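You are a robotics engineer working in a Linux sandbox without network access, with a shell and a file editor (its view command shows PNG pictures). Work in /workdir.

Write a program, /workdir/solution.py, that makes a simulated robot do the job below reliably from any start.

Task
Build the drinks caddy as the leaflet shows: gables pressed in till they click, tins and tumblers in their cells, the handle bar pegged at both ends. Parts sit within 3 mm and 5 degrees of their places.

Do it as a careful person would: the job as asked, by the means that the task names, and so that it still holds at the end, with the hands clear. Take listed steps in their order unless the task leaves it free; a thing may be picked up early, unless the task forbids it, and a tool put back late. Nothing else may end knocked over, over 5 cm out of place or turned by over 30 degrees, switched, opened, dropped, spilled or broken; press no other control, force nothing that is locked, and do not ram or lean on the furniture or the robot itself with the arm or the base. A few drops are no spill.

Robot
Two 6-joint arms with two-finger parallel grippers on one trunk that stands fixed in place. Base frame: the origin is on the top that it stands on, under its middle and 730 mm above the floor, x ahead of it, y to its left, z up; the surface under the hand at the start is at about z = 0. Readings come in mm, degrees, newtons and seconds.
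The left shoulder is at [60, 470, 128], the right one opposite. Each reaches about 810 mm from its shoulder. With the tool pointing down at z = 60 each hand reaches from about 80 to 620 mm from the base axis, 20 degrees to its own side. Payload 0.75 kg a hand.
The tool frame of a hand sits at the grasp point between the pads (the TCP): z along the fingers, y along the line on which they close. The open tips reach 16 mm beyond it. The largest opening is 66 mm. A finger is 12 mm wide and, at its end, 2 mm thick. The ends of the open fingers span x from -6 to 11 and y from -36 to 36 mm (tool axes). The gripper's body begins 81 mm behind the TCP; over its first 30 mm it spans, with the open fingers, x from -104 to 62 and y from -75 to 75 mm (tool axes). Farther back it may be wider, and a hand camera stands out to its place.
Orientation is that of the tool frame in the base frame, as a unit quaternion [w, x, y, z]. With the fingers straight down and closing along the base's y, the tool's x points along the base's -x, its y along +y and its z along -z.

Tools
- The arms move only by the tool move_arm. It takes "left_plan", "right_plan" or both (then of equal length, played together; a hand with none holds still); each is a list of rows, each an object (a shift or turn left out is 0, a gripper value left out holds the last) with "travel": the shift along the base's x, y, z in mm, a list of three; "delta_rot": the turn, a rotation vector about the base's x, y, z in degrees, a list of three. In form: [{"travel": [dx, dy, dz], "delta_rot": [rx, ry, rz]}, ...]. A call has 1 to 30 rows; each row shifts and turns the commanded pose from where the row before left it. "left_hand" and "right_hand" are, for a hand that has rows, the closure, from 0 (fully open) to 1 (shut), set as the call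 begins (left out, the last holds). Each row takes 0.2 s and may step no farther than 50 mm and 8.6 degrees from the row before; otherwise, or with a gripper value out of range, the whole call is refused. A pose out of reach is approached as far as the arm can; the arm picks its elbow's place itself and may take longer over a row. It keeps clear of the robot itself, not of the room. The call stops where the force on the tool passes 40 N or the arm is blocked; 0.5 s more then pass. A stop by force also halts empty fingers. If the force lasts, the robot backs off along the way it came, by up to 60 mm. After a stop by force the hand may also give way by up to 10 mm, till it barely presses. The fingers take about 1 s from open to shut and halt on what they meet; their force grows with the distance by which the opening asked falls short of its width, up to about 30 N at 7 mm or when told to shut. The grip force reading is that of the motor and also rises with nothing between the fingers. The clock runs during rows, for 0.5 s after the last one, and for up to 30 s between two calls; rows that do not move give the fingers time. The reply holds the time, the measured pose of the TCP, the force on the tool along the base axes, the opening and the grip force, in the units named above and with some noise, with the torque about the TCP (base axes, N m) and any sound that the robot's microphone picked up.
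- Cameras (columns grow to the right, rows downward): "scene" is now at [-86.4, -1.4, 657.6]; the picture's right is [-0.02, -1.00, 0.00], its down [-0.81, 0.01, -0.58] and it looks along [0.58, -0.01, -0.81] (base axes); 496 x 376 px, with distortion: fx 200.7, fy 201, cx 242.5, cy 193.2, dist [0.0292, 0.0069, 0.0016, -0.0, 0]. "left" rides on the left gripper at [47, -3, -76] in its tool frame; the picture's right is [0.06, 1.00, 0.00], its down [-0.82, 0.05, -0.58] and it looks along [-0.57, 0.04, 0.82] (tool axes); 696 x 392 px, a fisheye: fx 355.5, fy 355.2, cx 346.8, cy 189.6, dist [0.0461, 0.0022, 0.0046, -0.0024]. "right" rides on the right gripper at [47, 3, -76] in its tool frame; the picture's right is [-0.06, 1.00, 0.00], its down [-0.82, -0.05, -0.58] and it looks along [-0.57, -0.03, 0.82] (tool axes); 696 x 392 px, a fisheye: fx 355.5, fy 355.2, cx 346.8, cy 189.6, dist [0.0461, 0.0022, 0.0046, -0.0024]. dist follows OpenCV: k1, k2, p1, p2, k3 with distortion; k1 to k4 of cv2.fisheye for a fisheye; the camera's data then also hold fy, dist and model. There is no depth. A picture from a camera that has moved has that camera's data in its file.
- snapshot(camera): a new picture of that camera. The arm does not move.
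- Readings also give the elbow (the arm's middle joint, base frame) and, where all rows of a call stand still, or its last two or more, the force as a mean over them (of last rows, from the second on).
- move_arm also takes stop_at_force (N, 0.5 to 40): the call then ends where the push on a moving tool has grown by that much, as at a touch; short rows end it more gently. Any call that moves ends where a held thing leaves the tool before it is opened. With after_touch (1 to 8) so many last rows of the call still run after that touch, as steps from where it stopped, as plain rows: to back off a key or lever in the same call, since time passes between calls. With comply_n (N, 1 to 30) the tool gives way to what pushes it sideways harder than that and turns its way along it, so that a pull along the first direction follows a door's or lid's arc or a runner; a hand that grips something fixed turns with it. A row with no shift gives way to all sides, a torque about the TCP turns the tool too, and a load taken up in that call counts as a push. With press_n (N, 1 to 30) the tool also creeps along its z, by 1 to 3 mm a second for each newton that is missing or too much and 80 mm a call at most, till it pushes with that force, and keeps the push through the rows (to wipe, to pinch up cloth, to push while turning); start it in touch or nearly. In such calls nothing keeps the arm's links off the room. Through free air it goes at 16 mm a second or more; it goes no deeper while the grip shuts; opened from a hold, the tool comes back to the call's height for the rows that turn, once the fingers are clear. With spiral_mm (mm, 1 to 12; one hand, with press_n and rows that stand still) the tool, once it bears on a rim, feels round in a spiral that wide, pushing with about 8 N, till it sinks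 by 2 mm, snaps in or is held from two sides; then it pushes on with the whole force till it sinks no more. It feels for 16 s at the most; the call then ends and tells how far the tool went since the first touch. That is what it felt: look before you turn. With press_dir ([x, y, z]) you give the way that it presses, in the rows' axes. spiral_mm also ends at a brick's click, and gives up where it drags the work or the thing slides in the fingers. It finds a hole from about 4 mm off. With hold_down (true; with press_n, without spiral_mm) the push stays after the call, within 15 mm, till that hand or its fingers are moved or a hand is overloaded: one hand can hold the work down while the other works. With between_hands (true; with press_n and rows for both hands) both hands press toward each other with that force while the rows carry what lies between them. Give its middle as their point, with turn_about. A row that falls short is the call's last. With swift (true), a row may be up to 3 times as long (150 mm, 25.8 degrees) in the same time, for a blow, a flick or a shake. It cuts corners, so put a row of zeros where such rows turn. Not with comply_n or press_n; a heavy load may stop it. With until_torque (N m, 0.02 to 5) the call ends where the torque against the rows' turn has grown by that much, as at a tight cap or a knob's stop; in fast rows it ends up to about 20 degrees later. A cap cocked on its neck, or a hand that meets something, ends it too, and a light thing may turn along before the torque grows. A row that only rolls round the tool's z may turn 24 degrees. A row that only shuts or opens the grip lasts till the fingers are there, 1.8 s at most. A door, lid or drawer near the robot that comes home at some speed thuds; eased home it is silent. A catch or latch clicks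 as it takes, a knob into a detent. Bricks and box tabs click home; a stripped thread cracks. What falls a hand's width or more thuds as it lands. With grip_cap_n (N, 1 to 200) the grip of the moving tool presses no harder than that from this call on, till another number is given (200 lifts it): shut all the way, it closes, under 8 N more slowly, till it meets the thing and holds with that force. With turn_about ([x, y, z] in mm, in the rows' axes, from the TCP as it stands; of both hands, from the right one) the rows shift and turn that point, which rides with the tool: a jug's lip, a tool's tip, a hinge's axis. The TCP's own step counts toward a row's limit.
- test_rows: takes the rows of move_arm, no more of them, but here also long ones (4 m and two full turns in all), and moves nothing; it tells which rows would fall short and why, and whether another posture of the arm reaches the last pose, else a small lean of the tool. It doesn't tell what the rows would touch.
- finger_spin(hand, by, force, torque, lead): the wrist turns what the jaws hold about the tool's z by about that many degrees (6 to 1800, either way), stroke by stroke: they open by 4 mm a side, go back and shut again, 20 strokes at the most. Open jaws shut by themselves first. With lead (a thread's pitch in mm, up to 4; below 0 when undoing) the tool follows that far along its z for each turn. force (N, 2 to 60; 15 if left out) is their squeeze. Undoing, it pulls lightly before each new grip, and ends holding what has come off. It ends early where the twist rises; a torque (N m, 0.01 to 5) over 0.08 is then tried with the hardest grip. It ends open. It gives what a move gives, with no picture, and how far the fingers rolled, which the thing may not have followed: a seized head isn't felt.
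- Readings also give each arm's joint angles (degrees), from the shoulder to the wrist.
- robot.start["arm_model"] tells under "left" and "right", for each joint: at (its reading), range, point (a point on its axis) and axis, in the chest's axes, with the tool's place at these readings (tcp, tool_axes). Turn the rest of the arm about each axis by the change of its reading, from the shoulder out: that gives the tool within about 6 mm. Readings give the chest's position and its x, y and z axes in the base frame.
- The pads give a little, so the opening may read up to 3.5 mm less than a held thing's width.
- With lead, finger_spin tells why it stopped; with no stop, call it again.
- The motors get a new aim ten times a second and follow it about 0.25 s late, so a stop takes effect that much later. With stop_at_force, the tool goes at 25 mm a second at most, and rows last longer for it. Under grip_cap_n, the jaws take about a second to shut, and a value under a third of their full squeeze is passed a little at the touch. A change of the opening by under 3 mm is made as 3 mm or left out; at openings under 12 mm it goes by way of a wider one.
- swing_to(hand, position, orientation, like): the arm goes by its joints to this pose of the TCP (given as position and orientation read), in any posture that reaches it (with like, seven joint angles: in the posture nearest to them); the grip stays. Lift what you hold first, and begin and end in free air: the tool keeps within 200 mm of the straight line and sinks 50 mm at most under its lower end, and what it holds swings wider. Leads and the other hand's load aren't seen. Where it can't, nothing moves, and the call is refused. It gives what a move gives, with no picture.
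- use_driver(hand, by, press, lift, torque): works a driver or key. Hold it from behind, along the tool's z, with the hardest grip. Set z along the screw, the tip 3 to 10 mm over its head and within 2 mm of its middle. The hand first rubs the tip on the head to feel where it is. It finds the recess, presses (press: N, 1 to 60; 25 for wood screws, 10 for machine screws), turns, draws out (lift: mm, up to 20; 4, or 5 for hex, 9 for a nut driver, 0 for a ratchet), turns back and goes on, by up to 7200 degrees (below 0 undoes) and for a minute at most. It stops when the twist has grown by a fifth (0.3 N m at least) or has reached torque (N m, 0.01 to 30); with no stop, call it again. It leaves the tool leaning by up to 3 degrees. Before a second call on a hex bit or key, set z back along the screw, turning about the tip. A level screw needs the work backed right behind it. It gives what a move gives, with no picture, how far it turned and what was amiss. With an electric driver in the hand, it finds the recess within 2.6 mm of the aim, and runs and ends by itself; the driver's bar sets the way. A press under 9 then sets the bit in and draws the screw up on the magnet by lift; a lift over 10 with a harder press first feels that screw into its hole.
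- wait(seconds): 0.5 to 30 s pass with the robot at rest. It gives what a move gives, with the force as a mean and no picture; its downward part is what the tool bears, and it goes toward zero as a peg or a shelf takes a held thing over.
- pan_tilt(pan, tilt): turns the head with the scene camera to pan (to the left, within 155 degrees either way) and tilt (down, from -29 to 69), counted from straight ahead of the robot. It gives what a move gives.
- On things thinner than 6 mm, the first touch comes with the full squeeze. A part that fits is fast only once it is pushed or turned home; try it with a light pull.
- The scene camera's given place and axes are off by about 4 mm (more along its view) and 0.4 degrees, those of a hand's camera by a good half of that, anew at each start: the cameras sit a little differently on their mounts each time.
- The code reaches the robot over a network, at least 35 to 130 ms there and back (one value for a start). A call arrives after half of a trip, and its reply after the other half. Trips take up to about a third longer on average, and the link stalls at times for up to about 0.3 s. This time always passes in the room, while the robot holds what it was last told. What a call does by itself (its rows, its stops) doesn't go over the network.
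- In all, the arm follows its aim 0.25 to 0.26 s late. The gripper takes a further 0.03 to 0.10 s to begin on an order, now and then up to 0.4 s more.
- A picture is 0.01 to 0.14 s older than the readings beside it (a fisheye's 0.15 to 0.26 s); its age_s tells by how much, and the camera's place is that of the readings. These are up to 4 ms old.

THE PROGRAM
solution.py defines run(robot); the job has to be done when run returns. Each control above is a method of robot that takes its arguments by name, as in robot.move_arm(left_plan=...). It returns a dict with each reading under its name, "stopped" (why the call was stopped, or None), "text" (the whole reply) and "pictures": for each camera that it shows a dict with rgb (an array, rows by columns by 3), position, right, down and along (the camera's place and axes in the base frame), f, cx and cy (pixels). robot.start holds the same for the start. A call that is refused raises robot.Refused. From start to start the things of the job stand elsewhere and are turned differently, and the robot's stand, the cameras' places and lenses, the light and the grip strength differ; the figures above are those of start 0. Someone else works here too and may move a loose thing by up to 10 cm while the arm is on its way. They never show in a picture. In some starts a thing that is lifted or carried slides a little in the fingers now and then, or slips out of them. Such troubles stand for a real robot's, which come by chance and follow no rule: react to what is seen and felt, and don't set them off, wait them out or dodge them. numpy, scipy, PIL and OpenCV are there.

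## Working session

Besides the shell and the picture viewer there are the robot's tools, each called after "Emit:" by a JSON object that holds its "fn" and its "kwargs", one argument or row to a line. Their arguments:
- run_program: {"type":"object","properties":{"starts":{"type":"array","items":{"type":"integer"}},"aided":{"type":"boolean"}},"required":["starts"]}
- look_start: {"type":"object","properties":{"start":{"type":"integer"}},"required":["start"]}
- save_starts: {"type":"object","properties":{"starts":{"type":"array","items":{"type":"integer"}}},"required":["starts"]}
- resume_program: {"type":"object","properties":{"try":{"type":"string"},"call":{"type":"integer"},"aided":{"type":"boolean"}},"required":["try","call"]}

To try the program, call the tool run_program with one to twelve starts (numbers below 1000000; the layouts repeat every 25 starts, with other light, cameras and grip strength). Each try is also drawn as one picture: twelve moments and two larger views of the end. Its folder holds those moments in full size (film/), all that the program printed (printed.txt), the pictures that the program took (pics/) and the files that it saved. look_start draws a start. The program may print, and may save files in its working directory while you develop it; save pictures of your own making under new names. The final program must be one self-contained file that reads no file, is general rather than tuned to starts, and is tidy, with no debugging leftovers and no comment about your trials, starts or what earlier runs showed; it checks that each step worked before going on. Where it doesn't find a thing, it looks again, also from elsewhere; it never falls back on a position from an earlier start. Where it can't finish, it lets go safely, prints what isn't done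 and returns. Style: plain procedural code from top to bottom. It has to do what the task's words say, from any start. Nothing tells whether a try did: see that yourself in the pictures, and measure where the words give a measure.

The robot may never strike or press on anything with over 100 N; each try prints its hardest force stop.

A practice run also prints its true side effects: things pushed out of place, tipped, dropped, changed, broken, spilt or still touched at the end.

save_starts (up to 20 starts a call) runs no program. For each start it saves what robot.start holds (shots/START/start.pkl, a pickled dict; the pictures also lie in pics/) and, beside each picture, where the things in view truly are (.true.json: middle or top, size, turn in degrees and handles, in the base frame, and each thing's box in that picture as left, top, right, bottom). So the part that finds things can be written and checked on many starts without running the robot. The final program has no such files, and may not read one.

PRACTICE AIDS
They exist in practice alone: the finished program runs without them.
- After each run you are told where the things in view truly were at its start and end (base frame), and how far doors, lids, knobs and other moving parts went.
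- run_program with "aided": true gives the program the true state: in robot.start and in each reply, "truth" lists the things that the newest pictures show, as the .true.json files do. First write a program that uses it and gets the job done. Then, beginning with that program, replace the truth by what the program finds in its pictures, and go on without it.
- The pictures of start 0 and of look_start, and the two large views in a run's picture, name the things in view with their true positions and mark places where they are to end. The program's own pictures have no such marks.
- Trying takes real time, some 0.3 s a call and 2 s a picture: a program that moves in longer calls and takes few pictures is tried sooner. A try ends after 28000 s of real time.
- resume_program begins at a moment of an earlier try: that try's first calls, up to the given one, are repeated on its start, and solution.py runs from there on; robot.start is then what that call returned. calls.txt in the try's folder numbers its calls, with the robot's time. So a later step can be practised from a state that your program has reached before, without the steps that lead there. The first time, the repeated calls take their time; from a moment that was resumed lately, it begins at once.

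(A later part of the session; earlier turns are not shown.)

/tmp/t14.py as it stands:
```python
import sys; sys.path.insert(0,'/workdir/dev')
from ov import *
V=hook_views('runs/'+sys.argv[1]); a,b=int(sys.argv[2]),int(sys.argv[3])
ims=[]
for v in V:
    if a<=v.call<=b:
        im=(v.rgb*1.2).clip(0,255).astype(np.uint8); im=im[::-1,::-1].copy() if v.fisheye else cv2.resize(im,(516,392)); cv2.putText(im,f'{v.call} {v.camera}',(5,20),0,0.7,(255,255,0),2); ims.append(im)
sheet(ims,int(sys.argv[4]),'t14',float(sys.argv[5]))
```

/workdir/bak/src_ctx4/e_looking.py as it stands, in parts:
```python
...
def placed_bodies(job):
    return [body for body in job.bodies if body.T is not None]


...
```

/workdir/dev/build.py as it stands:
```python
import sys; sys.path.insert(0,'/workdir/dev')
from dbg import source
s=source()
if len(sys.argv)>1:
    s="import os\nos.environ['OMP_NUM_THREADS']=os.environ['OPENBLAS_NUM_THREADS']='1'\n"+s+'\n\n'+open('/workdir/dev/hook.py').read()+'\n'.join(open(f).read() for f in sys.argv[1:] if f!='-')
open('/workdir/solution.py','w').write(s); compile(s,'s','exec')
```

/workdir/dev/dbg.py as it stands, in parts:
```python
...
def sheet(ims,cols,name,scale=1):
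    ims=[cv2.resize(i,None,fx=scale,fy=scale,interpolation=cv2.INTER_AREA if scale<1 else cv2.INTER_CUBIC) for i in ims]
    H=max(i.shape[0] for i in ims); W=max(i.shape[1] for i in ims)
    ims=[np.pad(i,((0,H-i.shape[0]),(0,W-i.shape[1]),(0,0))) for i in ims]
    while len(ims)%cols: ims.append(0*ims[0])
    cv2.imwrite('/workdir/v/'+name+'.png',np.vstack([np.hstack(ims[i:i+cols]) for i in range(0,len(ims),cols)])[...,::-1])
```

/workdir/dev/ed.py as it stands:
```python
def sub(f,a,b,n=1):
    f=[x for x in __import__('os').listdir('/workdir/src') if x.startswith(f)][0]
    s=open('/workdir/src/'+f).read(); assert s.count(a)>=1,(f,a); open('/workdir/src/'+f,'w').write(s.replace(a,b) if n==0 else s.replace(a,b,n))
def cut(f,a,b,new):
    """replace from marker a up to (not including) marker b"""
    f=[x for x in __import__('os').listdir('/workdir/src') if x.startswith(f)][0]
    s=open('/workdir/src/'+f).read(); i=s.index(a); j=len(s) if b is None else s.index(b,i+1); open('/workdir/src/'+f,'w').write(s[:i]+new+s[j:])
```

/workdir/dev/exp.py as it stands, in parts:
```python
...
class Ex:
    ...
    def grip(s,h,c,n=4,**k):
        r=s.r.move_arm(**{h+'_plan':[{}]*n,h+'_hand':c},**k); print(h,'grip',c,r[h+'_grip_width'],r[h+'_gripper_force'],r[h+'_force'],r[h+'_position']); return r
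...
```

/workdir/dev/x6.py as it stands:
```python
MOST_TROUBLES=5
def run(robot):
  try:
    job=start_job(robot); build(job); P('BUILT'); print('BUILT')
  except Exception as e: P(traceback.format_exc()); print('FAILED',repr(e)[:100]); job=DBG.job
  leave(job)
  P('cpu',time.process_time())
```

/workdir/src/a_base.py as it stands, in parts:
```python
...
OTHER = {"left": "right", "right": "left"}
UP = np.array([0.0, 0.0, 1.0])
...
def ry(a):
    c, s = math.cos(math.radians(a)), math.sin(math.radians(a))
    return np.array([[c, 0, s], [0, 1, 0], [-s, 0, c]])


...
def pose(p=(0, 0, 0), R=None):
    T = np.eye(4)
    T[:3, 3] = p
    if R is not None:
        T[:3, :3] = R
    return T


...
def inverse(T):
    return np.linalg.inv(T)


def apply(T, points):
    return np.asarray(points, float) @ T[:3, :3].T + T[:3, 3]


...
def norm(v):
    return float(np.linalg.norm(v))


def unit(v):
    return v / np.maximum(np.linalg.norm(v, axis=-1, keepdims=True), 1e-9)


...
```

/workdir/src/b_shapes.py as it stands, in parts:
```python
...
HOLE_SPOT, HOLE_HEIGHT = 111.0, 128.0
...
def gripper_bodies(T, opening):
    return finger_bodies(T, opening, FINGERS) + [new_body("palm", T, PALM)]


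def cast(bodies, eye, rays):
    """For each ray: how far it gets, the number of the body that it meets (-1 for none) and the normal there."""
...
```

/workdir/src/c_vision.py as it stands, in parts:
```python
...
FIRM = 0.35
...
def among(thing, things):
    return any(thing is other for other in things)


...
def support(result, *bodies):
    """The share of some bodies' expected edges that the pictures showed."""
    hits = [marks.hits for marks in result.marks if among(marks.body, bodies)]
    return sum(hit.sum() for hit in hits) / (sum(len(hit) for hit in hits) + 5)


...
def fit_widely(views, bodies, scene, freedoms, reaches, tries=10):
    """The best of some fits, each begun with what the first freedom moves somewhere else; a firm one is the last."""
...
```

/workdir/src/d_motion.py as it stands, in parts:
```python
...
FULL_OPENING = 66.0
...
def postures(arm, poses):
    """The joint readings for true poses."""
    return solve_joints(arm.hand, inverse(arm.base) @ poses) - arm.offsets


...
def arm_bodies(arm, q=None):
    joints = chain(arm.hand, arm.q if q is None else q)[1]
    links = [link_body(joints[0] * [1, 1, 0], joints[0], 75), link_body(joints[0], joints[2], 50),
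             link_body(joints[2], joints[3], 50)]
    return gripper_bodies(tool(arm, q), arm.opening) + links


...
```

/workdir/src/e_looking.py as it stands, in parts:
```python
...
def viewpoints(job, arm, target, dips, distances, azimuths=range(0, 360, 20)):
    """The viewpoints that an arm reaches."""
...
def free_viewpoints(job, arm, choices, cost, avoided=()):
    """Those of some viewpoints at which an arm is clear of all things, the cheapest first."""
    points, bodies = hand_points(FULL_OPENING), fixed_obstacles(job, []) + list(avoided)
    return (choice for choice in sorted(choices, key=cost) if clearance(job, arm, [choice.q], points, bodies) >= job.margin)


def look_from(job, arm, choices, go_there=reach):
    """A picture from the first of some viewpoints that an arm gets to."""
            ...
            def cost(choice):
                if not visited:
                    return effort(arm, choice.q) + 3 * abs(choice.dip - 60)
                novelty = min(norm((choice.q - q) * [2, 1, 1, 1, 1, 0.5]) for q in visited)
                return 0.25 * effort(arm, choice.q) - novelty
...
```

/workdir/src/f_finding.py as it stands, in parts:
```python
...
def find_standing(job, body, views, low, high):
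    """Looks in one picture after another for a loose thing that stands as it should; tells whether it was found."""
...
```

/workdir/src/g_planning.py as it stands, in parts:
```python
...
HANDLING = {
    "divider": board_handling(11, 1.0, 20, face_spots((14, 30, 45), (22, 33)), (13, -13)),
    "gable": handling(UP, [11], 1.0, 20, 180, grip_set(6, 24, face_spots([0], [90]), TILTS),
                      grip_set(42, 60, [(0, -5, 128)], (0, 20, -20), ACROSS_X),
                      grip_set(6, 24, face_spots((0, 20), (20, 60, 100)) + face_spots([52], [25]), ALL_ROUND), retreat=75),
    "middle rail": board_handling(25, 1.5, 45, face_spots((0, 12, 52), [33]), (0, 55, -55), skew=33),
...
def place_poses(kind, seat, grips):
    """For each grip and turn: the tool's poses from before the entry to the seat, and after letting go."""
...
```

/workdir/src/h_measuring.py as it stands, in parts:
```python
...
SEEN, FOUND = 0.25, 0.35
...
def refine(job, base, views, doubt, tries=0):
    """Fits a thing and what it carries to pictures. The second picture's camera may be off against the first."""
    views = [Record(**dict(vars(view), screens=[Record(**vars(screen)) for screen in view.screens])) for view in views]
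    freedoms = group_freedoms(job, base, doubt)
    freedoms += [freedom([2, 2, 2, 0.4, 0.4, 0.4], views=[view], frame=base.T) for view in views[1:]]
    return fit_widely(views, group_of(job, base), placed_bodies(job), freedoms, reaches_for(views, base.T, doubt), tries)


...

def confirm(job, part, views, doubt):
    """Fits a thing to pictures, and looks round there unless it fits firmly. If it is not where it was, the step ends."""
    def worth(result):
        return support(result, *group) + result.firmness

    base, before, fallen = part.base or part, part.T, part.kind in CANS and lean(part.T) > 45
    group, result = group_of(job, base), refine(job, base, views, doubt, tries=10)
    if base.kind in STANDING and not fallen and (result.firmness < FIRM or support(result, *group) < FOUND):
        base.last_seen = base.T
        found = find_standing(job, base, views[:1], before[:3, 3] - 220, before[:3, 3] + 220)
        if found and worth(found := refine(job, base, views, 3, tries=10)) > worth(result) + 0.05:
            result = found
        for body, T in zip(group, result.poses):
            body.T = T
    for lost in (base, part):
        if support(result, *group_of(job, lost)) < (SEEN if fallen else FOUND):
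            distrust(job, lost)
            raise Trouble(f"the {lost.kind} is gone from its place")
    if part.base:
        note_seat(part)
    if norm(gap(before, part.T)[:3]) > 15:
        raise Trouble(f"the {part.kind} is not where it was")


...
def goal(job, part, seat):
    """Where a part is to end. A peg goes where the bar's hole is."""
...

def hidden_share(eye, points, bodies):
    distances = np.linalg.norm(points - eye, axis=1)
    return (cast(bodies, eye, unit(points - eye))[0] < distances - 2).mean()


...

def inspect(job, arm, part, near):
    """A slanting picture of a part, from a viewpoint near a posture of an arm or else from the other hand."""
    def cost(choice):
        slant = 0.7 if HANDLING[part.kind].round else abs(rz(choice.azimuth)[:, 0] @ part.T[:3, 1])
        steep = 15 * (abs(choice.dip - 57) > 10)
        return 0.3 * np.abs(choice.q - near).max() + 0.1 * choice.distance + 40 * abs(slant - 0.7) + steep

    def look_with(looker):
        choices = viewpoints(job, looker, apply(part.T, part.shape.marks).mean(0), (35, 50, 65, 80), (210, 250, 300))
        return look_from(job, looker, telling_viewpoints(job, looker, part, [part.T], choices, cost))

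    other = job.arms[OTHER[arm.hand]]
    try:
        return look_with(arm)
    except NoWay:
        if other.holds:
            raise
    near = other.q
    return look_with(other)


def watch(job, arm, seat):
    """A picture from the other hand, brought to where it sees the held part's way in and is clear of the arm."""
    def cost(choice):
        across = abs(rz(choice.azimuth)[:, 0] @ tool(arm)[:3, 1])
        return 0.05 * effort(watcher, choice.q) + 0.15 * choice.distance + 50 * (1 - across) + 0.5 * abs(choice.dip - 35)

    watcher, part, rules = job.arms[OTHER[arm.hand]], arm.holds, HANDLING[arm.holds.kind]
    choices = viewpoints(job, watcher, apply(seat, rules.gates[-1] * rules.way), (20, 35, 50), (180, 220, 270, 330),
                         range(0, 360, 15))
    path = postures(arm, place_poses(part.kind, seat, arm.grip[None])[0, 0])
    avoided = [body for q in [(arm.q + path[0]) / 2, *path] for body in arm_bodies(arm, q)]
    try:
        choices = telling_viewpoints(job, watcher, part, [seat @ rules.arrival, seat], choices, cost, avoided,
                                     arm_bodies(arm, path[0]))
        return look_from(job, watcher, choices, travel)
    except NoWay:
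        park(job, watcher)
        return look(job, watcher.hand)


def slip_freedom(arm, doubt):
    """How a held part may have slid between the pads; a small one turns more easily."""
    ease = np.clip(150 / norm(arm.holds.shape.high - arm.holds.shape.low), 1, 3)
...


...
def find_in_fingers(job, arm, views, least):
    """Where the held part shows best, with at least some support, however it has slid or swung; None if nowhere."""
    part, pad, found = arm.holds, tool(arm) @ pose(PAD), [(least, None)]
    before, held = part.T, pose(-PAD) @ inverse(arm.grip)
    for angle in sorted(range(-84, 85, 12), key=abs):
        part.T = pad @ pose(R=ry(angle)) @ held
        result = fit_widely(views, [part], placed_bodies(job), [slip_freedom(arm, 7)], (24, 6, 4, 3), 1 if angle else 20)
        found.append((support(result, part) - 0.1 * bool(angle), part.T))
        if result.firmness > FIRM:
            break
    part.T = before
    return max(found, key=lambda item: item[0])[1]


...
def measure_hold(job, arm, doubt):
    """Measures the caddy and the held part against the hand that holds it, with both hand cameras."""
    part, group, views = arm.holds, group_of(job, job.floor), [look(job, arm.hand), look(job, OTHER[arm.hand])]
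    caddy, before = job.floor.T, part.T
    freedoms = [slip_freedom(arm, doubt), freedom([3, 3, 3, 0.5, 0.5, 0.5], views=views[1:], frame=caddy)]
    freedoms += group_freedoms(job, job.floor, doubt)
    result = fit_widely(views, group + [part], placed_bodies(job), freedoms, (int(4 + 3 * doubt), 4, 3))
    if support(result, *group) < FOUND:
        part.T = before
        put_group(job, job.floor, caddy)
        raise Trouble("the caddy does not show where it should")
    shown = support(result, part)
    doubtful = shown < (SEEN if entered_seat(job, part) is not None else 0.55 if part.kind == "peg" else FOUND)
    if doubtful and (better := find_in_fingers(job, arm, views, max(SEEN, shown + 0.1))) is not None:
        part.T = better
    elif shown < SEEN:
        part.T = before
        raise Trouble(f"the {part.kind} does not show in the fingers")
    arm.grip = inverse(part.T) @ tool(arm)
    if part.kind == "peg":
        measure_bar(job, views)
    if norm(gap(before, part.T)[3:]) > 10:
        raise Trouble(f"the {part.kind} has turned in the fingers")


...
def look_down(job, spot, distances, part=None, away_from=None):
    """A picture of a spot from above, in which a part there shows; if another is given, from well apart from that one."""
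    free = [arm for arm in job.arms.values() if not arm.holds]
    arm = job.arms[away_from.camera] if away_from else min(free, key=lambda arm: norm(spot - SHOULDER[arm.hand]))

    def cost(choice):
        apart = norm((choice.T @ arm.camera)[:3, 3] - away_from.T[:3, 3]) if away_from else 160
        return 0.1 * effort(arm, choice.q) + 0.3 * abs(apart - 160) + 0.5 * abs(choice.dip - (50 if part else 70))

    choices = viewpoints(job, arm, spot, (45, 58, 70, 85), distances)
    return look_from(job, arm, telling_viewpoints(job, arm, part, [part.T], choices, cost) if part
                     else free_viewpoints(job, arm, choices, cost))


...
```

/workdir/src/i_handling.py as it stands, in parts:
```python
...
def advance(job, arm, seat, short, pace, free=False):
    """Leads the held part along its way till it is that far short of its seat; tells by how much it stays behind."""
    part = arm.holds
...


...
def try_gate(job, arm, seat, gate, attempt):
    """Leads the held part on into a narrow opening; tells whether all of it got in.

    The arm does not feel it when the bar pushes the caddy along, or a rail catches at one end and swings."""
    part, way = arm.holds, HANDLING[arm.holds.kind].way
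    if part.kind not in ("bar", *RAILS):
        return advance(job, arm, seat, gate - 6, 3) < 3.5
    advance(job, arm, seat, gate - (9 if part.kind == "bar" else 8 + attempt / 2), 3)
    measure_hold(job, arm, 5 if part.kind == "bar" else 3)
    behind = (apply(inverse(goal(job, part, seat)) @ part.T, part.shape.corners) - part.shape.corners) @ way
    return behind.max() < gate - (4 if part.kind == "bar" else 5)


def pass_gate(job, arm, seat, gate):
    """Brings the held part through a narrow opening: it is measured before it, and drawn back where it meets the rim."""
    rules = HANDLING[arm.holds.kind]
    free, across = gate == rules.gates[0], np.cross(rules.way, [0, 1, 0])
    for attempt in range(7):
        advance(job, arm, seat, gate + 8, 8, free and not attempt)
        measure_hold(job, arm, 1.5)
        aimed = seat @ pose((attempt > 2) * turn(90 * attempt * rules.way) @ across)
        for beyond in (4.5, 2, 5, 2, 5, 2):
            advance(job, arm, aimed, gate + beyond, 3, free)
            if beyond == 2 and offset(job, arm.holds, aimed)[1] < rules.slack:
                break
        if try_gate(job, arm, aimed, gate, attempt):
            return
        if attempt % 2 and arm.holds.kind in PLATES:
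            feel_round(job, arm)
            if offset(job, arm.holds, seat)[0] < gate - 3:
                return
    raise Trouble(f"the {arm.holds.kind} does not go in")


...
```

```bash
cd /workdir && python - <<'E'
import sys; sys.path.insert(0,'dev')
from ed import *
cut('h_','def hidden_share(','def inspect(','''def some_marks(marks, places):
    return np.vstack([apply(T, marks[::1 + len(marks) // 50]) for T in places])


def telling_viewpoints(job, arm, part, points, choices, cost, avoided=(), screens=()):
    """Free viewpoints that are cheap and from which few of some points of a part are hidden, the best first."""
    def hidden_share(T):
        eye = (T @ arm.camera)[:3, 3]
        reach = cast(others + gripper_bodies(T, FULL_OPENING)[:2], eye, unit(points - eye))[0]
        return (reach < np.linalg.norm(points - eye, axis=1) - 2).mean()

    others = [body for body in placed_bodies(job) if body is not part] + list(screens)
    free = itertools.islice(free_viewpoints(job, arm, choices, cost, avoided), 40)
    return sorted(free, key=lambda choice: cost(choice) + 60 * hidden_share(choice.T))


''')
sub('h_','''        choices = viewpoints(job, looker, apply(part.T, part.shape.marks).mean(0), (35, 50, 65, 80), (210, 250, 300))
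        return look_from(job, looker, telling_viewpoints(job, looker, part, [part.T], choices, cost))

    other = job.arms[OTHER[arm.hand]]''','''        choices = viewpoints(job, looker, apply(part.T, part.shape.marks).mean(0), (35, 50, 65, 80), (210, 250, 300))
        return look_from(job, looker, telling_viewpoints(job, looker, part, points, choices, cost))

    other, points = job.arms[OTHER[arm.hand]], some_marks(part.shape.marks, [part.T])''')
sub('h_','''    try:
        choices = telling_viewpoints(job, watcher, part, [seat @ rules.arrival, seat], choices, cost, avoided,
                                     arm_bodies(arm, path[0]))''','''    marks, places = part.shape.marks, [seat @ rules.arrival, seat]
    if part.kind == "bar":
        marks = marks[marks[:, 0] > HOLE_SPOT - 10]
        places = [seat @ pose(short * rules.way) for short in rules.gates[0] + np.array([20, 5, -10, -25, -190, -220])]
    try:
        choices = telling_viewpoints(job, watcher, part, some_marks(marks, places), choices, cost, avoided,
                                     arm_bodies(arm, path[0]))''')
sub('h_','''    return look_from(job, arm, telling_viewpoints(job, arm, part, [part.T], choices, cost) if part
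                     else free_viewpoints(job, arm, choices, cost))''','''    if part is None:
        return look_from(job, arm, free_viewpoints(job, arm, choices, cost))
    return look_from(job, arm, telling_viewpoints(job, arm, part, some_marks(part.shape.marks, [part.T]), choices, cost))''')
cut('i_','''    advance(job, arm, seat, gate - (9 if part.kind == "bar"''','def pass_gate(','''    for depth, least in ((9, 4), (27, 20)) if part.kind == "bar" else [(8 + attempt / 2, 5)]:
        advance(job, arm, seat, gate - depth, 3)
        measure_hold(job, arm, 5 if part.kind == "bar" else 3)
        behind = (apply(inverse(goal(job, part, seat)) @ part.T, part.shape.corners) - part.shape.corners) @ way
        if behind.max() >= gate - least:
            return False
    return True


''')
E
sed -n '/^def viewpoint(/,/^def viewpoints/p' src/e_looking.py; sed -n '/^def gripper_bodies/,/^$/p' src/*.py; ls runs/055_start199/cp_* | tail -12 | xargs -n1 basename | tr '\n' ' '
```

```text
def viewpoint(arm, target, azimuth, dip, distance):
    """The tool's pose from which its camera sees a point between the open fingers."""
    R = rz(azimuth) @ ry(dip - 65) @ DOWN
    eye = target - distance * R @ ry(-25) @ UP
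    return pose(eye - R @ arm.camera[:3, 3], R)


def viewpoints(job, arm, target, dips, distances, azimuths=range(0, 360, 20)):
def gripper_bodies(T, opening):
    return finger_bodies(T, opening, FINGERS) + [new_body("palm", T, PALM)]

cp_525.pkl cp_549.pkl cp_584.pkl cp_593.pkl cp_61.pkl cp_616.pkl cp_662.pkl cp_677.pkl cp_687.pkl cp_693.pkl cp_698.pkl cp_98.pkl 
```

```bash
cd /workdir && python - <<'E'
import sys; sys.path.insert(0,'dev')
from ed import *
cut('h_','''    watcher, part, rules = job.arms[OTHER[arm.hand]], arm.holds''','''    try:
        choices = telling_viewpoints(job, watcher''','''    watcher, part, rules = job.arms[OTHER[arm.hand]], arm.holds, HANDLING[arm.holds.kind]
    marks, places, rises = part.shape.marks, [seat @ rules.arrival, seat], [0]
    if part.kind == "bar":
        marks, rises = marks[marks[:, 0] > HOLE_SPOT - 10], [0, 40]
        places = [seat @ pose(short * rules.way) for short in rules.gates[0] + np.array([20, 5, -10, -25, -190, -220])]
    choices = [choice for rise in rises for choice in viewpoints(
        job, watcher, apply(seat, rules.gates[-1] * rules.way) + rise * UP, (20, 35, 50), (180, 220, 270, 330), range(0, 360, 15))]
    path = postures(arm, place_poses(part.kind, seat, arm.grip[None])[0, 0])
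    avoided = [body for q in [(arm.q + path[0]) / 2, *path] for body in arm_bodies(arm, q)]
''')
sub('h_','''    choices = [choice for rise in rises for choice in viewpoints(
        job, watcher, apply(seat, rules.gates[-1] * rules.way) + rise * UP, (20, 35, 50), (180, 220, 270, 330), range(0, 360, 15))]
''','''    aims = apply(seat, rules.gates[-1] * rules.way) + np.outer(rises, UP)
    choices = [choice for aim in aims
               for choice in viewpoints(job, watcher, aim, (20, 35, 50), (180, 220, 270, 330), range(0, 360, 15))]
''')
E
sed -n '/^def watch/,/^def slip_freedom/p' src/h_measuring.py; python dev/lint.py; python dev/build.py dev/x6.py; echo /workdir/runs/055_start199/cp_616.pkl > dev/resume.txt
```

```text
def watch(job, arm, seat):
    """A picture from the other hand, brought to where it sees the held part's way in and is clear of the arm."""
    def cost(choice):
        across = abs(rz(choice.azimuth)[:, 0] @ tool(arm)[:3, 1])
        return 0.05 * effort(watcher, choice.q) + 0.15 * choice.distance + 50 * (1 - across) + 0.5 * abs(choice.dip - 35)

    watcher, part, rules = job.arms[OTHER[arm.hand]], arm.holds, HANDLING[arm.holds.kind]
    marks, places, rises = part.shape.marks, [seat @ rules.arrival, seat], [0]
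    if part.kind == "bar":
        marks, rises = marks[marks[:, 0] > HOLE_SPOT - 10], [0, 40]
        places = [seat @ pose(short * rules.way) for short in rules.gates[0] + np.array([20, 5, -10, -25, -190, -220])]
    aims = apply(seat, rules.gates[-1] * rules.way) + np.outer(rises, UP)
    choices = [choice for aim in aims
               for choice in viewpoints(job, watcher, aim, (20, 35, 50), (180, 220, 270, 330), range(0, 360, 15))]
    path = postures(arm, place_poses(part.kind, seat, arm.grip[None])[0, 0])
    avoided = [body for q in [(arm.q + path[0]) / 2, *path] for body in arm_bodies(arm, q)]
    try:
        choices = telling_viewpoints(job, watcher, part, some_marks(marks, places), choices, cost, avoided,
                                     arm_bodies(arm, path[0]))
        return look_from(job, watcher, choices, travel)
    except NoWay:
        park(job, watcher)
        return look(job, watcher.hand)


def slip_freedom(arm, doubt):
unused ['FINGER', 'FINGERTIP', 'RIM_SECTION', 'angle']
long 
dups []
```

Emit:
{"fn": "resume_program", "kwargs": {
  "try": "055_start199",
  "call": 616
}}

```text
start 199: the program ran to its end; ended at 1511 s after 243 calls; force stops 0; side effects: none; picture: runs/056_start199/film.png
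truly, at the start (base frame, mm): caddy floor middle [260.0, -1.0, 6.0], turned -10.0 degrees; divider middle [222.0, 212.0, 41.0], turned -81.0 degrees; side rail middle [215.0, -273.0, 35.0], turned -82.0 degrees; handle peg middle [349.0, -224.0, 40.0], turned 98.0 degrees; divider middle [229.0, 168.0, 41.0], turned -81.0 degrees; side rail middle [259.0, -267.0, 35.0], turned -82.0 degrees; handle peg middle [338.0, -277.0, 39.0], turned -162.0 degrees; middle rail middle [304.0, -261.0, 35.0], turned -82.0 degrees; handle bar middle [464.0, 14.0, 8.0], turned -90.0 degrees; orange powder tin middle [400.0, 287.0, 44.0], turned 114.0 degrees; steel tumbler middle [435.0, -201.0, 42.0], turned 71.0 degrees; lemon powder tin middle [385.0, 184.0, 44.0], turned 127.0 degrees; steel tumbler middle [469.0, -286.0, 42.0], turned 76.0 degrees; berry powder tin middle [501.0, 354.0, 44.0], turned -76.0 degrees; steel tumbler middle [552.0, -396.0, 42.0], turned -122.0 degrees; gable middle [207.0, 301.0, 89.0], turned -81.0 degrees
truly, at the end (base frame, mm): caddy floor middle [256.0, -30.0, 6.0], turned 52.0 degrees; divider middle [277.0, -4.0, 32.0], turned -128.0 degrees; side rail middle [204.0, 11.0, 37.0], turned -128.0 degrees; handle peg middle [486.0, -436.0, 8.0], turned 145.0 degrees; divider middle [236.0, -56.0, 32.0], turned 52.0 degrees; side rail middle [309.0, -70.0, 37.0], turned -128.0 degrees; handle peg middle [338.0, -276.0, 39.0], turned -162.0 degrees; middle rail middle [257.0, -30.0, 37.0], turned -128.0 degrees; handle bar middle [268.0, -2.0, 129.0], turned -134.0 degrees; orange powder tin middle [190.0, -63.0, 56.0], turned 122.0 degrees; steel tumbler middle [283.0, -49.0, 54.0], turned 83.0 degrees; lemon powder tin middle [230.0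, -9.0, 56.0], turned 115.0 degrees; steel tumbler middle [242.0, -102.0, 54.0], turned -70.0 degrees; berry powder tin middle [270.0, 43.0, 56.0], turned -139.0 degrees; steel tumbler middle [324.0, 4.0, 54.0], turned -76.0 degrees; gable middle [196.0, -109.0, 80.0], turned 52.0 degrees
Trying again: the peg does not go home.
Trying again: a pose is out of the right arm's reach.
Trying again: the fingers met something on their way to the peg.
Trying again: there is no room to lay the peg down.
Trying again: the caddy is not where it was.
FAILED Trouble('the peg does not go in')
```

```bash
cd /workdir && rm -f dev/resume.txt; ./lf 056_start199 0 140 150 | head -70
```

```text
0 ==== bar
5 fit 1 confirm all:79 err 1.3 firm 0.71
5 fit 2 shows_in_seat all:79 err 0.6 firm 0.49
5 fit 3 shows_in_seat all:79 err 0.4 firm 0.54
5 fit 4 shows_in_seat all:79 err 0.2 firm 0.88
5 fit 5 shows_in_seat all:78 err 0.6 firm 0.65
5 fit 6 shows_in_seat all:78 err 0.3 firm 0.70
5 fit 7 shows_in_seat all:78 err 0.3 firm 0.57
5 seats [('ora', [-0.4, -1.3, -0.2]), ('lem', [-0.6, 0.5, -0.4]), ('ber', [-1.4, 0.4, -0.3]), ('tum', [-0.1, 1.1, 0.5]), ('tum', [-0.8, 0.4, 0.3]), ('
5 trueseats 
5 plan ('left', 37) 0.0s
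7 fit 8 confirm ba:95 all:95 err 0.9 firm 0.26
7 fit 9 confirm ba:93 all:93 err 0.6 firm 0.17
9 fit 10 confirm ba:60 all:60 err 1.5 firm 0.09
9 grasp bar left 16 [469.1 19.4 9.3] lean 0 tool [ 0.01 -0.42 -0.91]
14 got [ 0.7 -0. -0.7 -0. -0.1 -0. ] 15.0
17 fit 11 check_caddy all:72 err 0.9 firm 0.68
20 fit 12 confirm all:86 err 1.4 firm 0.81
20 fit 13 check_swing ba:53 all:53 err 1.2 firm 0.07
23 fit 14 measure_hold ba:59 all:75 err 1.6 firm 0.01
23 held moved [ 1.9 -0.1 -1.5 0.2 -0. 0.1] floor [ 0.7 -0.5 0.1] 
24 at 244 [-245.5 -0.3 -0.7 -0.3 0.1 -0.1] [14. -2.5 1.2]
25 at 236 [-236.2 -0.1 -0. -0.1 0.3 0.3] [14.2 -2.9 0.4]
27 fit 15 measure_hold ba:62 all:78 err 1.4 firm 0.08
27 held moved [ 0.2 -0. -0.1 0.2 -0.1 0. ] floor [ 0.5 -0.3 -0. ] 
28 at 232.5 [-232.8 -0.7 -0.2 -0. 0.4 -0.1] [13.8 -3.5 1.1]
29 at 230 [-230. -0.7 -1. -0.1 -0.3 0.1] [13.4 -2.9 1.6]
30 at 219 [-218.6 -0.5 -0.6 -0. -0.2 -0.2] [14. -3. 0.3]
32 fit 16 measure_hold ba:67 all:78 err 1.6 firm 0.11
32 held moved [ 0.2 0. -0.2 0.1 -0.1 -0. ] floor [-1.2 -0.3 0.2] 
33 at 201 [-201.1 -0.4 -1.9 -0.2 0.1 -0.1] [12.7 -3.8 0.9]
35 fit 17 measure_hold ba:68 all:79 err 1.5 firm 0.13
35 held moved [ 0.2 0. 0. -0.1 -0.1 -0. ] floor [ 0. -1. -0.4] 
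36 at 38 [-37.9 -0.2 -0.9 -0. -0.1 -0.3] [-8.1 7.5 -2.1]
38 fit 18 measure_hold ba:53 all:73 err 1.4 firm 0.07
38 held moved [-0.9 0.1 -0.5 -0.1 0.4 -0. ] floor [ 0.5 2.1 -0. ] 
39 at 34.5 [-34.6 1.1 0. 0.1 -0.2 -0. ] [-4.5 5.9 -1.6]
40 at 32 [-31.9 0.4 -0.1 0.1 -0.1 -0.2] [-0.5 0.4 -2.8]
41 at 21 [-22.5 0.9 -0.2 0.6 0.1 -0.3] [-5.7 6.5 1.8]
43 fit 19 measure_hold ba:59 all:77 err 1.4 firm 0.08
43 held moved [-2.9 0. 0.2 0. 0.1 0.1] floor [ 0.1 -0.1 0.3] 
44 at 3 [-2.7 1.2 -0.3 0.3 -0.2 0.2] [-8.7 9.6 -2.5]
46 fit 20 measure_hold ba:62 all:78 err 1.4 firm 0.07
46 held moved [ 0.4 -0.1 -0.2 0.2 -0.1 0.2] floor [-0. -0.4 0.1] 
47 at 3.0 [-3.3 0.8 -0.6 0.1 -0. -0. ] [-0.9 4.1 3.8]
49 fit 21 measure_hold ba:61 all:78 err 1.3 firm 0.09
49 held moved [ 0.2 -0. 0. 0.1 0. 0. ] floor [0.1 0.2 0. ] 
51 let go 15.0 -> 28.2
52 fit 22 confirm all:71 err 1.0 firm 0.52
52 fit 23 measure_bar ba:26 all:26 err 1.0 firm 0.06
52 bar 3.3 -> 5.7
52 fit 24 shows_in_seat all:71 err 0.4 firm 0.05
52 seats [('bar', [0.5, 0.2, 0.3])]
52 trueseats 
52 after [272. 1. 58.]
52 ==== peg
52 plan ('right', 46) 3.5s
54 fit 25 confirm pe:81 all:81 err 0.8 firm 0.81
56 fit 26 confirm pe:90 all:90 err 0.9 firm 0.90
56 grasp peg right 16 [ 353.1 -214.7 42. ] lean 2 tool [-0.29 0.62 -0.73]
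61 got [-0.1 -0.4 -0.2 0. -0. -0. ] 14.1
66 fit 27 check_caddy all:64 err 0.8 firm 0.46
69 fit 28 confirm all:64 err 1.3 firm 0.35
69 fit 29 check_swing pe:43 all:43 err 0.8 firm 0.03
72 fit 30 measure_hold pe:66 all:65 err 1.2 firm 0.33
72 fit 31 measure_bar ba:5 all:5 err 0.1 firm 0.00
72 bar 5.7 -> 6.2
72 held moved [ 1.4 0.3 -0.3 -0.5 1.4 -0.2] floor [ 1.9 2.1 -1.1] 
73 at 42 [ 1.1 0. 41.1 -0. 0.1 0. ] [ -6.2 -13.8 -4.9]
74 at 34 [-0.3 -0.8 32. 0.1 0.1 -0.3] [ 8.1 15.8 2.5]
```

```bash
cd /workdir && python /tmp/t14.py 056_start199 30 52 3 0.55; ./lf 056_start199 75 243 130 "held moved|^[0-9]+ at " | grep -v "fit .* measure_hold" | head -50
```

```text
76 fit 33 measure_bar ba:13 all:13 err 0.6 firm 0.09
76 bar 6.2 -> 7.6
77 at 30.5 [-0.7 0.4 31.4 0.2 -0.3 -0.1] [ -5.9 -14. -4.5]
78 at 28 [-0.3 0.4 29.6 0.1 0.1 -0.2] [ -5.5 -13.7 -2.8]
79 at 20 [ 0.9 -0.3 23.4 -0.1 -0.4 -0.1] [2.7 5.9 6.9]
80 at -1.5 [ 4.9 -0.4 21.4 -0. -3. 0.2] [ 4.6 11.4 17.1]
82 fit 35 measure_bar ba:13 all:13 err 0.2 firm 0.07
82 bar 7.6 -> 7.2
83 at 5 [ 1.8 -1.2 23.1 -0.1 -1.8 0.1] [ 5.5 13.2 7. ]
84 at -1.5 [ 4.1 -0.8 22. 0.2 -2.9 0. ] [ 2.3 3.7 14.6]
86 fit 37 measure_bar ba:9 all:9 err 1.1 firm 0.03
86 bar 7.2 -> 10.3
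87 at 5 [ 1.8 0.1 22.2 -0.2 -2. 0.1] [-4.1 -7.5 6.7]
88 at -1.5 [ 3.5 -0.2 22. 0.3 -2.7 -0.1] [ 1.8 3.8 13.9]
90 fit 39 measure_bar ba:13 all:13 err 0.5 firm 0.06
90 bar 10.3 -> 10.6
91 at 5 [ 4.1 -0.4 20.5 -0. -1.9 0.2] [ 4. 6.2 12.3]
92 at -1.5 [ 4.4 0.4 19.6 -0.1 -2.9 0.6] [ 0.9 -0.2 12. ]
94 fit 41 measure_bar ba:13 all:13 err 0.2 firm 0.05
94 bar 10.6 -> 11.1
95 at 5 [ 3. -0. 20. -0. -1.9 0.1] [-0.1 -0.7 10. ]
95 TROUBLE peg the peg does not go home ['set_in', 'bring_home']
95 ==== peg
98 fit 43 measure_bar ba:18 all:18 err 0.2 firm 0.08
98 bar 11.1 -> 10.0
99 at -1.5 [ 2.6 -0. 19.9 0. -2.4 0.2] [-4. -9.3 6.6]
101 fit 45 measure_bar ba:17 all:17 err 0.0 firm 0.08
101 bar 10.0 -> 10.1
102 at 5 [ 3.6 -0.5 20.7 -0.2 -2.2 0.3] [ -3.8 -10. 3.9]
103 at -1.5 [ 4.7 -0.6 19.3 0.1 -2.7 -0.2] [ 5.5 10.2 17.7]
105 fit 47 measure_bar ba:14 all:14 err 0.8 firm 0.09
105 bar 10.1 -> 8.1
106 at 5 [ 3.7 0.4 20.4 0.2 -2. 0.2] [-5.6 -9.2 3. ]
107 at -1.5 [ 4.9 0.3 18.8 0. -2.6 -0.1] [ 5.2 10.7 17.2]
109 fit 49 measure_bar ba:15 all:15 err 0.2 firm 0.06
109 bar 8.1 -> 8.5
110 at 5 [ 3.8 -0.8 19. -0. -1.9 0.1] [ -5.9 -12. 1.8]
111 at -1.5 [ 4.6 -0.3 16.9 0.1 -2.5 0.1] [ 4.1 9.3 17.5]
113 fit 51 measure_bar ba:18 all:18 err 0.3 firm 0.07
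113 bar 8.5 -> 9.1
113 TROUBLE peg a pose is out of the right arm's reach ['set_in', 'advance', 'advance', 'go']
113 ==== peg
113 handover from right to set 2 0 cost 43 meeting 2 [458. 60. 201.]
118 fit 52 measure_offer pe:80 all:80 err 2.6 firm 0.53
121 fit 53 measure_offer pe:65 all:65 err 1.2 firm 0.50
122 grasp peg left 6 [456. 55.2 205. ] lean 76 tool [ 0.26 -0.72 0.64]
125 TROUBLE peg the fingers met something on their way to the peg ['get_ready', 'hand_over', 'hand_over', 'grasp']
125 ==== peg
125 handover from right to set 2 0 cost 42 meeting -1 [442. -57. 190.]
130 fit 54 measure_offer pe:68 all:68 err 1.4 firm 0.46
```

View /workdir/v/t14.png

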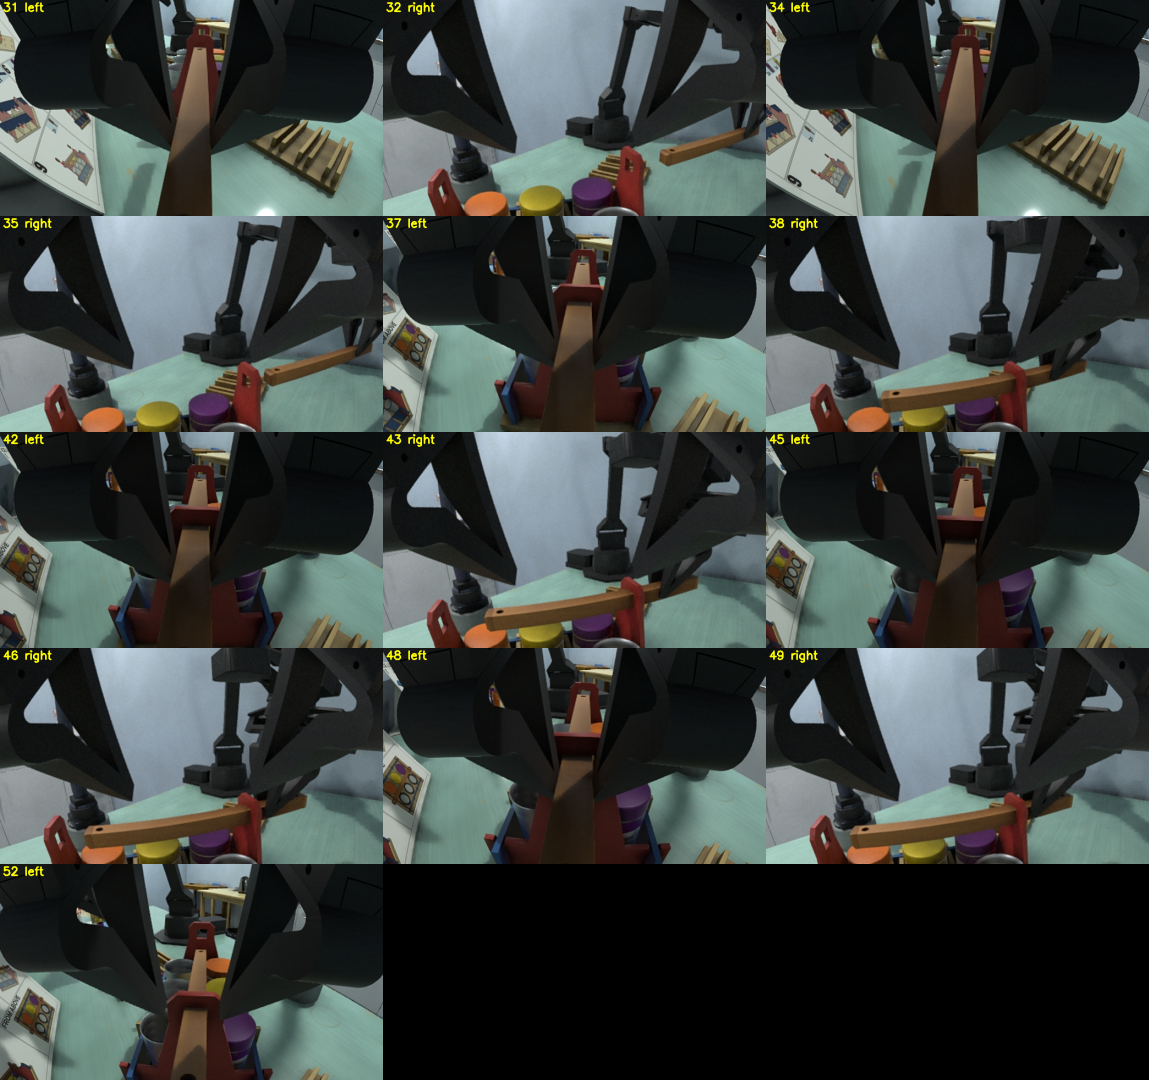

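```bash
cd /workdir && python - <<'E'
import sys,glob; sys.path.insert(0,'dev')
from ov import *
ims=[]
for n in (9,10,13,14):
    for f in sorted(glob.glob(f'runs/056_start199/fits/{n:03d}_*.jpg')+glob.glob(f'runs/056_start199/fits/{n}_*.jpg')):
        im=cv2.imread(f)[...,::-1]; im=cv2.resize(im,(560,316),interpolation=cv2.INTER_AREA); cv2.putText(im,f.split('/')[-1],(5,20),0,0.6,(255,255,0),2); ims.append(im)
sheet(ims,2,'t14')
E
grep -n "^STANDING\|^FIRM\|^SEARCHED" src/*.py
```

```text
src/c_vision.py:112:FIRM = 0.35
src/f_finding.py:5:STANDING = ("floor", "plate rack", "rail rack", "bar", "tumbler", *LIDS)
src/f_finding.py:6:SEARCHED = (([60, -560], [680, 760]), ([60, -280], [680, 760]))
```

View /workdir/v/t14.png

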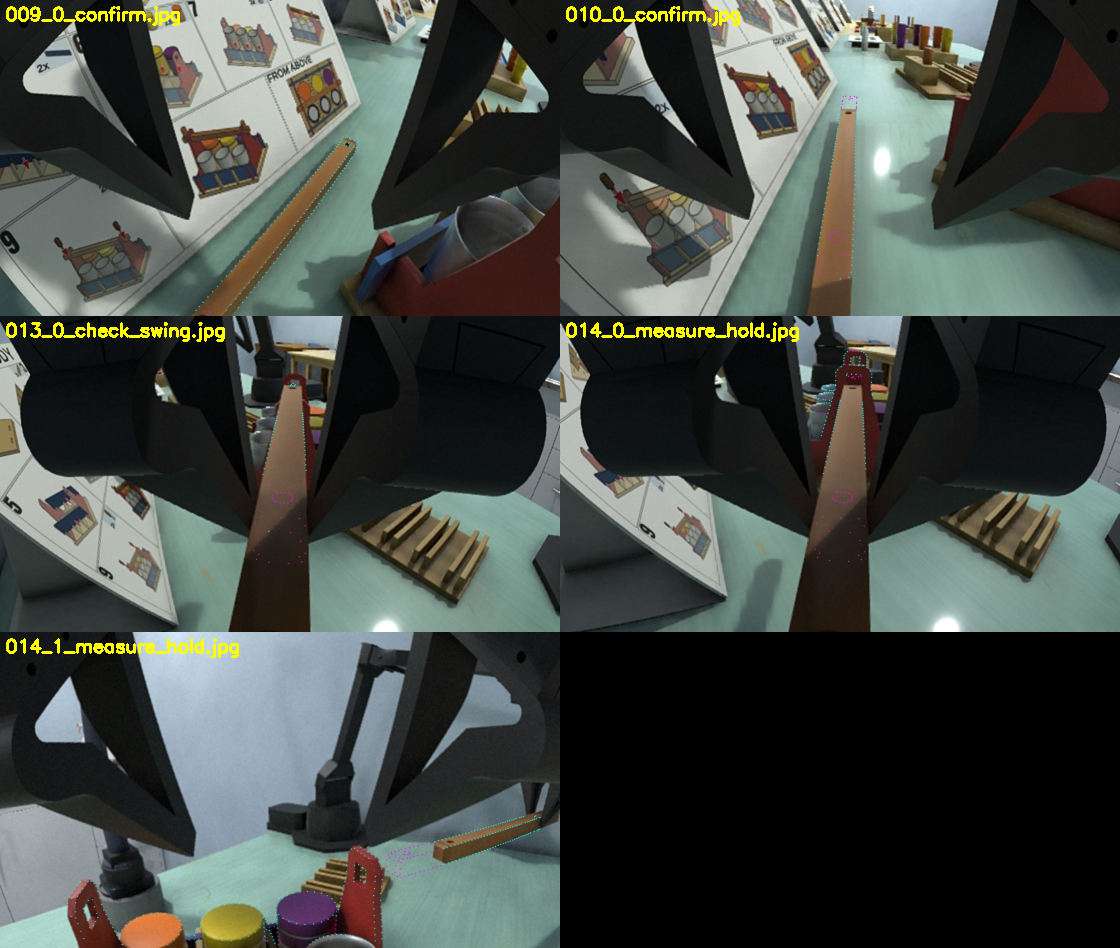

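```bash
cd /workdir && for w in "measure_hold ba" "confirm ba" "measure_bar ba" "measure_offer ba"; do echo "$w"; cat runs/05[35]_*/log.txt | grep -o "$w:[0-9]*" | cut -d: -f2 | awk '{h[int($1/10)]++} END {for(i=0;i<10;i++) printf "%d0:%d ", i, h[i]; print ""}'; done; for r in runs/05[35]_*; do echo -n "$(grep -o "confirm ba:[0-9]* .*firm [0-9.]*" $r/log.txt | awk '{printf "%s/%s ",substr($2,4),$NF}') | "; echo "$(grep -o "measure_hold ba:[0-9]* .*firm [0-9.]*" $r/log.txt | head -2 | awk '{printf "%s/%s ",substr($2,4),$NF}')"; done
```

```text
measure_hold ba
00:0 10:0 20:0 30:0 40:3 50:8 60:8 70:35 80:68 90:0 
confirm ba
00:0 10:0 20:0 30:0 40:1 50:0 60:5 70:3 80:17 90:21 
measure_bar ba
00:0 10:0 20:0 30:0 40:0 50:2 60:16 70:52 80:108 90:21 
measure_offer ba
00:0 10:0 20:0 30:0 40:0 50:2 60:0 70:0 80:0 90:2 
96/0.96 92/0.79 88/0.80 91/0.78  | 86/0.72 88/0.67 
95/0.75 48/0.09  | 79/0.55 78/0.56 
89/0.83 67/0.36  | 77/0.42 80/0.46 
92/0.92 86/0.73  | 79/0.51 79/0.59 
78/0.66 81/0.61  | 68/0.38 67/0.27 
96/0.96 63/0.29  | 67/0.47 70/0.51 
92/0.92 85/0.74  | 52/0.45 57/0.47 
91/0.18 92/0.88 88/0.67  | 81/0.70 82/0.70 
95/0.85 87/0.72  | 69/0.43 74/0.41 
94/0.86 86/0.66  | 73/0.47 73/0.43 
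96/0.91 60/0.10 75/0.09 81/0.05 65/0.07 82/0.27  | 49/0.02 52/0.03 
96/0.96 91/0.74  | 83/0.54 84/0.46 
94/0.61 92/0.80  | 81/0.42 81/0.45 
84/0.72 84/0.55  | 79/0.49 75/0.44 
92/0.82 88/0.72  | 82/0.56 83/0.60 
92/0.75 92/0.82  | 73/0.48 72/0.40 
96/0.97 65/0.37  | 66/0.38 69/0.39 
80/0.70 89/0.81  | 79/0.49 82/0.54 
93/0.52 86/0.61  | 76/0.58 81/0.61 
74/0.61 81/0.61  | 70/0.40 67/0.31 
```

```bash
cd /workdir && python - <<'E'
import sys; sys.path.insert(0,'dev')
from ed import *
sub('h_','''def confirm(job''','''def slides(part):
    """The shifts to try where a part does not fit firmly: the bar's long edges fit wherever it lies along them."""
    return [pose([way * x, 0, 0]) for x in range(14, 105, 14) for way in (1, -1)] if part.kind == "bar" else []


def confirm(job''')
cut('h_','''        base.last_seen = base.T
        found = find_standing''','''        for body, T in zip(group, result.poses)''','''        base.last_seen, starts = base.T, [(base.T @ slide, 6, 2) for slide in slides(base)]
        if find_standing(job, base, views[:1], before[:3, 3] - 220, before[:3, 3] + 220):
            starts.append((base.T, 3, 10))
        for base.T, spread, tries in starts:
            result = max(result, refine(job, base, views, spread, tries), key=lambda new: worth(new) + 0.05 * (new is result))
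''')
cut('h_','''    for angle in sorted(range(-84, 85, 12), key=abs):''','''    part.T = before
    return max(found''','''    swings = [pad @ pose(R=ry(way * angle)) @ held for angle in range(12, 85, 12) for way in (-1, 1)]
    for T in [pad @ held] + [pad @ held @ slide for slide in slides(part)] + swings:
        part.T = T
        result = fit_widely(views, [part], placed_bodies(job), [slip_freedom(arm, 7)], (24, 6, 4, 3), 1 if found[1:] else 20)
        found.append((support(result, part) - 0.1 * among(T, swings), part.T))
        if result.firmness > FIRM:
            break
''')
sub('h_','''0.55 if part.kind == "peg" else FOUND)
''','''0.55 if part.kind == "peg" else FOUND)
    doubtful |= part.kind == "bar" and result.firmness < 0.2
''')
E
sed -n '/^def confirm/,/^def check_caddy/p' src/h_measuring.py; grep -n "def among" -A2 src/c_vision.py; awk 'length>125 {print FILENAME":"FNR}' src/*.py
```

```text
def confirm(job, part, views, doubt):
    """Fits a thing to pictures, and looks round there unless it fits firmly. If it is not where it was, the step ends."""
    def worth(result):
        return support(result, *group) + result.firmness

    base, before, fallen = part.base or part, part.T, part.kind in CANS and lean(part.T) > 45
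    group, result = group_of(job, base), refine(job, base, views, doubt, tries=10)
    if base.kind in STANDING and not fallen and (result.firmness < FIRM or support(result, *group) < FOUND):
        base.last_seen, starts = base.T, [(base.T @ slide, 6, 2) for slide in slides(base)]
        if find_standing(job, base, views[:1], before[:3, 3] - 220, before[:3, 3] + 220):
            starts.append((base.T, 3, 10))
        for base.T, spread, tries in starts:
            result = max(result, refine(job, base, views, spread, tries), key=lambda new: worth(new) + 0.05 * (new is result))
        for body, T in zip(group, result.poses):
            body.T = T
    for lost in (base, part):
        if support(result, *group_of(job, lost)) < (SEEN if fallen else FOUND):
            distrust(job, lost)
            raise Trouble(f"the {lost.kind} is gone from its place")
    if part.base:
        note_seat(part)
    if norm(gap(before, part.T)[:3]) > 15:
        raise Trouble(f"the {part.kind} is not where it was")


def check_caddy(job):
121:def among(thing, things):
122-    return any(thing is other for other in things)
123-
src/h_measuring.py:61
```

```bash
cd /workdir && python - <<'E'
import sys; sys.path.insert(0,'dev')
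from ed import *
cut('h_','''        for base.T, spread, tries in starts:''','''        for body, T in zip(group, result.poses)''','''        results = [result]
        for T, spread, tries in starts:
            base.T = T
            results.append(refine(job, base, views, spread, tries))
        result = max(results, key=lambda other: worth(other) + 0.05 * (other is results[0]))
''')
E
python dev/lint.py; python dev/build.py dev/x6.py; echo /workdir/runs/055_start199/cp_616.pkl > dev/resume.txt
```

```text
unused ['FINGER', 'FINGERTIP', 'RIM_SECTION', 'angle']
long 
dups []
```

Emit:
{"fn": "resume_program", "kwargs": {
  "try": "055_start199",
  "call": 616
}}

```text
start 199: the program ran to its end; ended at 1323 s after 156 calls; force stops 0; side effects: none; picture: runs/057_start199/film.png
truly, at the start (base frame, mm): caddy floor middle [260.0, -1.0, 6.0], turned -10.0 degrees; divider middle [222.0, 212.0, 41.0], turned -81.0 degrees; side rail middle [215.0, -273.0, 35.0], turned -82.0 degrees; handle peg middle [349.0, -224.0, 40.0], turned 98.0 degrees; divider middle [229.0, 168.0, 41.0], turned -81.0 degrees; side rail middle [259.0, -267.0, 35.0], turned -82.0 degrees; handle peg middle [338.0, -277.0, 39.0], turned -162.0 degrees; middle rail middle [304.0, -261.0, 35.0], turned -82.0 degrees; handle bar middle [464.0, 14.0, 8.0], turned -90.0 degrees; orange powder tin middle [400.0, 287.0, 44.0], turned 114.0 degrees; steel tumbler middle [435.0, -201.0, 42.0], turned 71.0 degrees; lemon powder tin middle [385.0, 184.0, 44.0], turned 127.0 degrees; steel tumbler middle [469.0, -286.0, 42.0], turned 76.0 degrees; berry powder tin middle [501.0, 354.0, 44.0], turned -76.0 degrees; steel tumbler middle [552.0, -396.0, 42.0], turned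 -122.0 degrees; gable middle [207.0, 301.0, 89.0], turned -81.0 degrees
truly, at the end (base frame, mm): caddy floor middle [271.0, -3.0, 6.0], turned 57.0 degrees; divider middle [290.0, 25.0, 32.0], turned -124.0 degrees; side rail middle [216.0, 33.0, 37.0], turned -123.0 degrees; handle peg middle [332.0, 89.0, 148.0], turned 39.0 degrees; divider middle [253.0, -31.0, 32.0], turned 56.0 degrees; side rail middle [326.0, -40.0, 37.0], turned -123.0 degrees; handle peg middle [210.0, -97.0, 148.0], turned 128.0 degrees; middle rail middle [272.0, -3.0, 37.0], turned -123.0 degrees; handle bar middle [271.0, -4.0, 140.0], turned -123.0 degrees; orange powder tin middle [207.0, -41.0, 56.0], turned 126.0 degrees; steel tumbler middle [299.0, -20.0, 54.0], turned 87.0 degrees; lemon powder tin middle [243.0, 16.0, 56.0], turned 119.0 degrees; steel tumbler middle [262.0, -76.0, 54.0], turned -66.0 degrees; berry powder tin middle [279.0, 71.0, 56.0], turned -134.0 degrees; steel tumbler middle [336.0, 35.0, 54.0], turned -72.0 degrees; gable middle [217.0, -86.0, 80.0], turned 56.0 degrees
Trying again: the bar is not where it was.
BUILT
```

```bash
cd /workdir && rm -f dev/resume.txt; cp -r src bak/src_ctx16_b
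```

```text
(no output)
```

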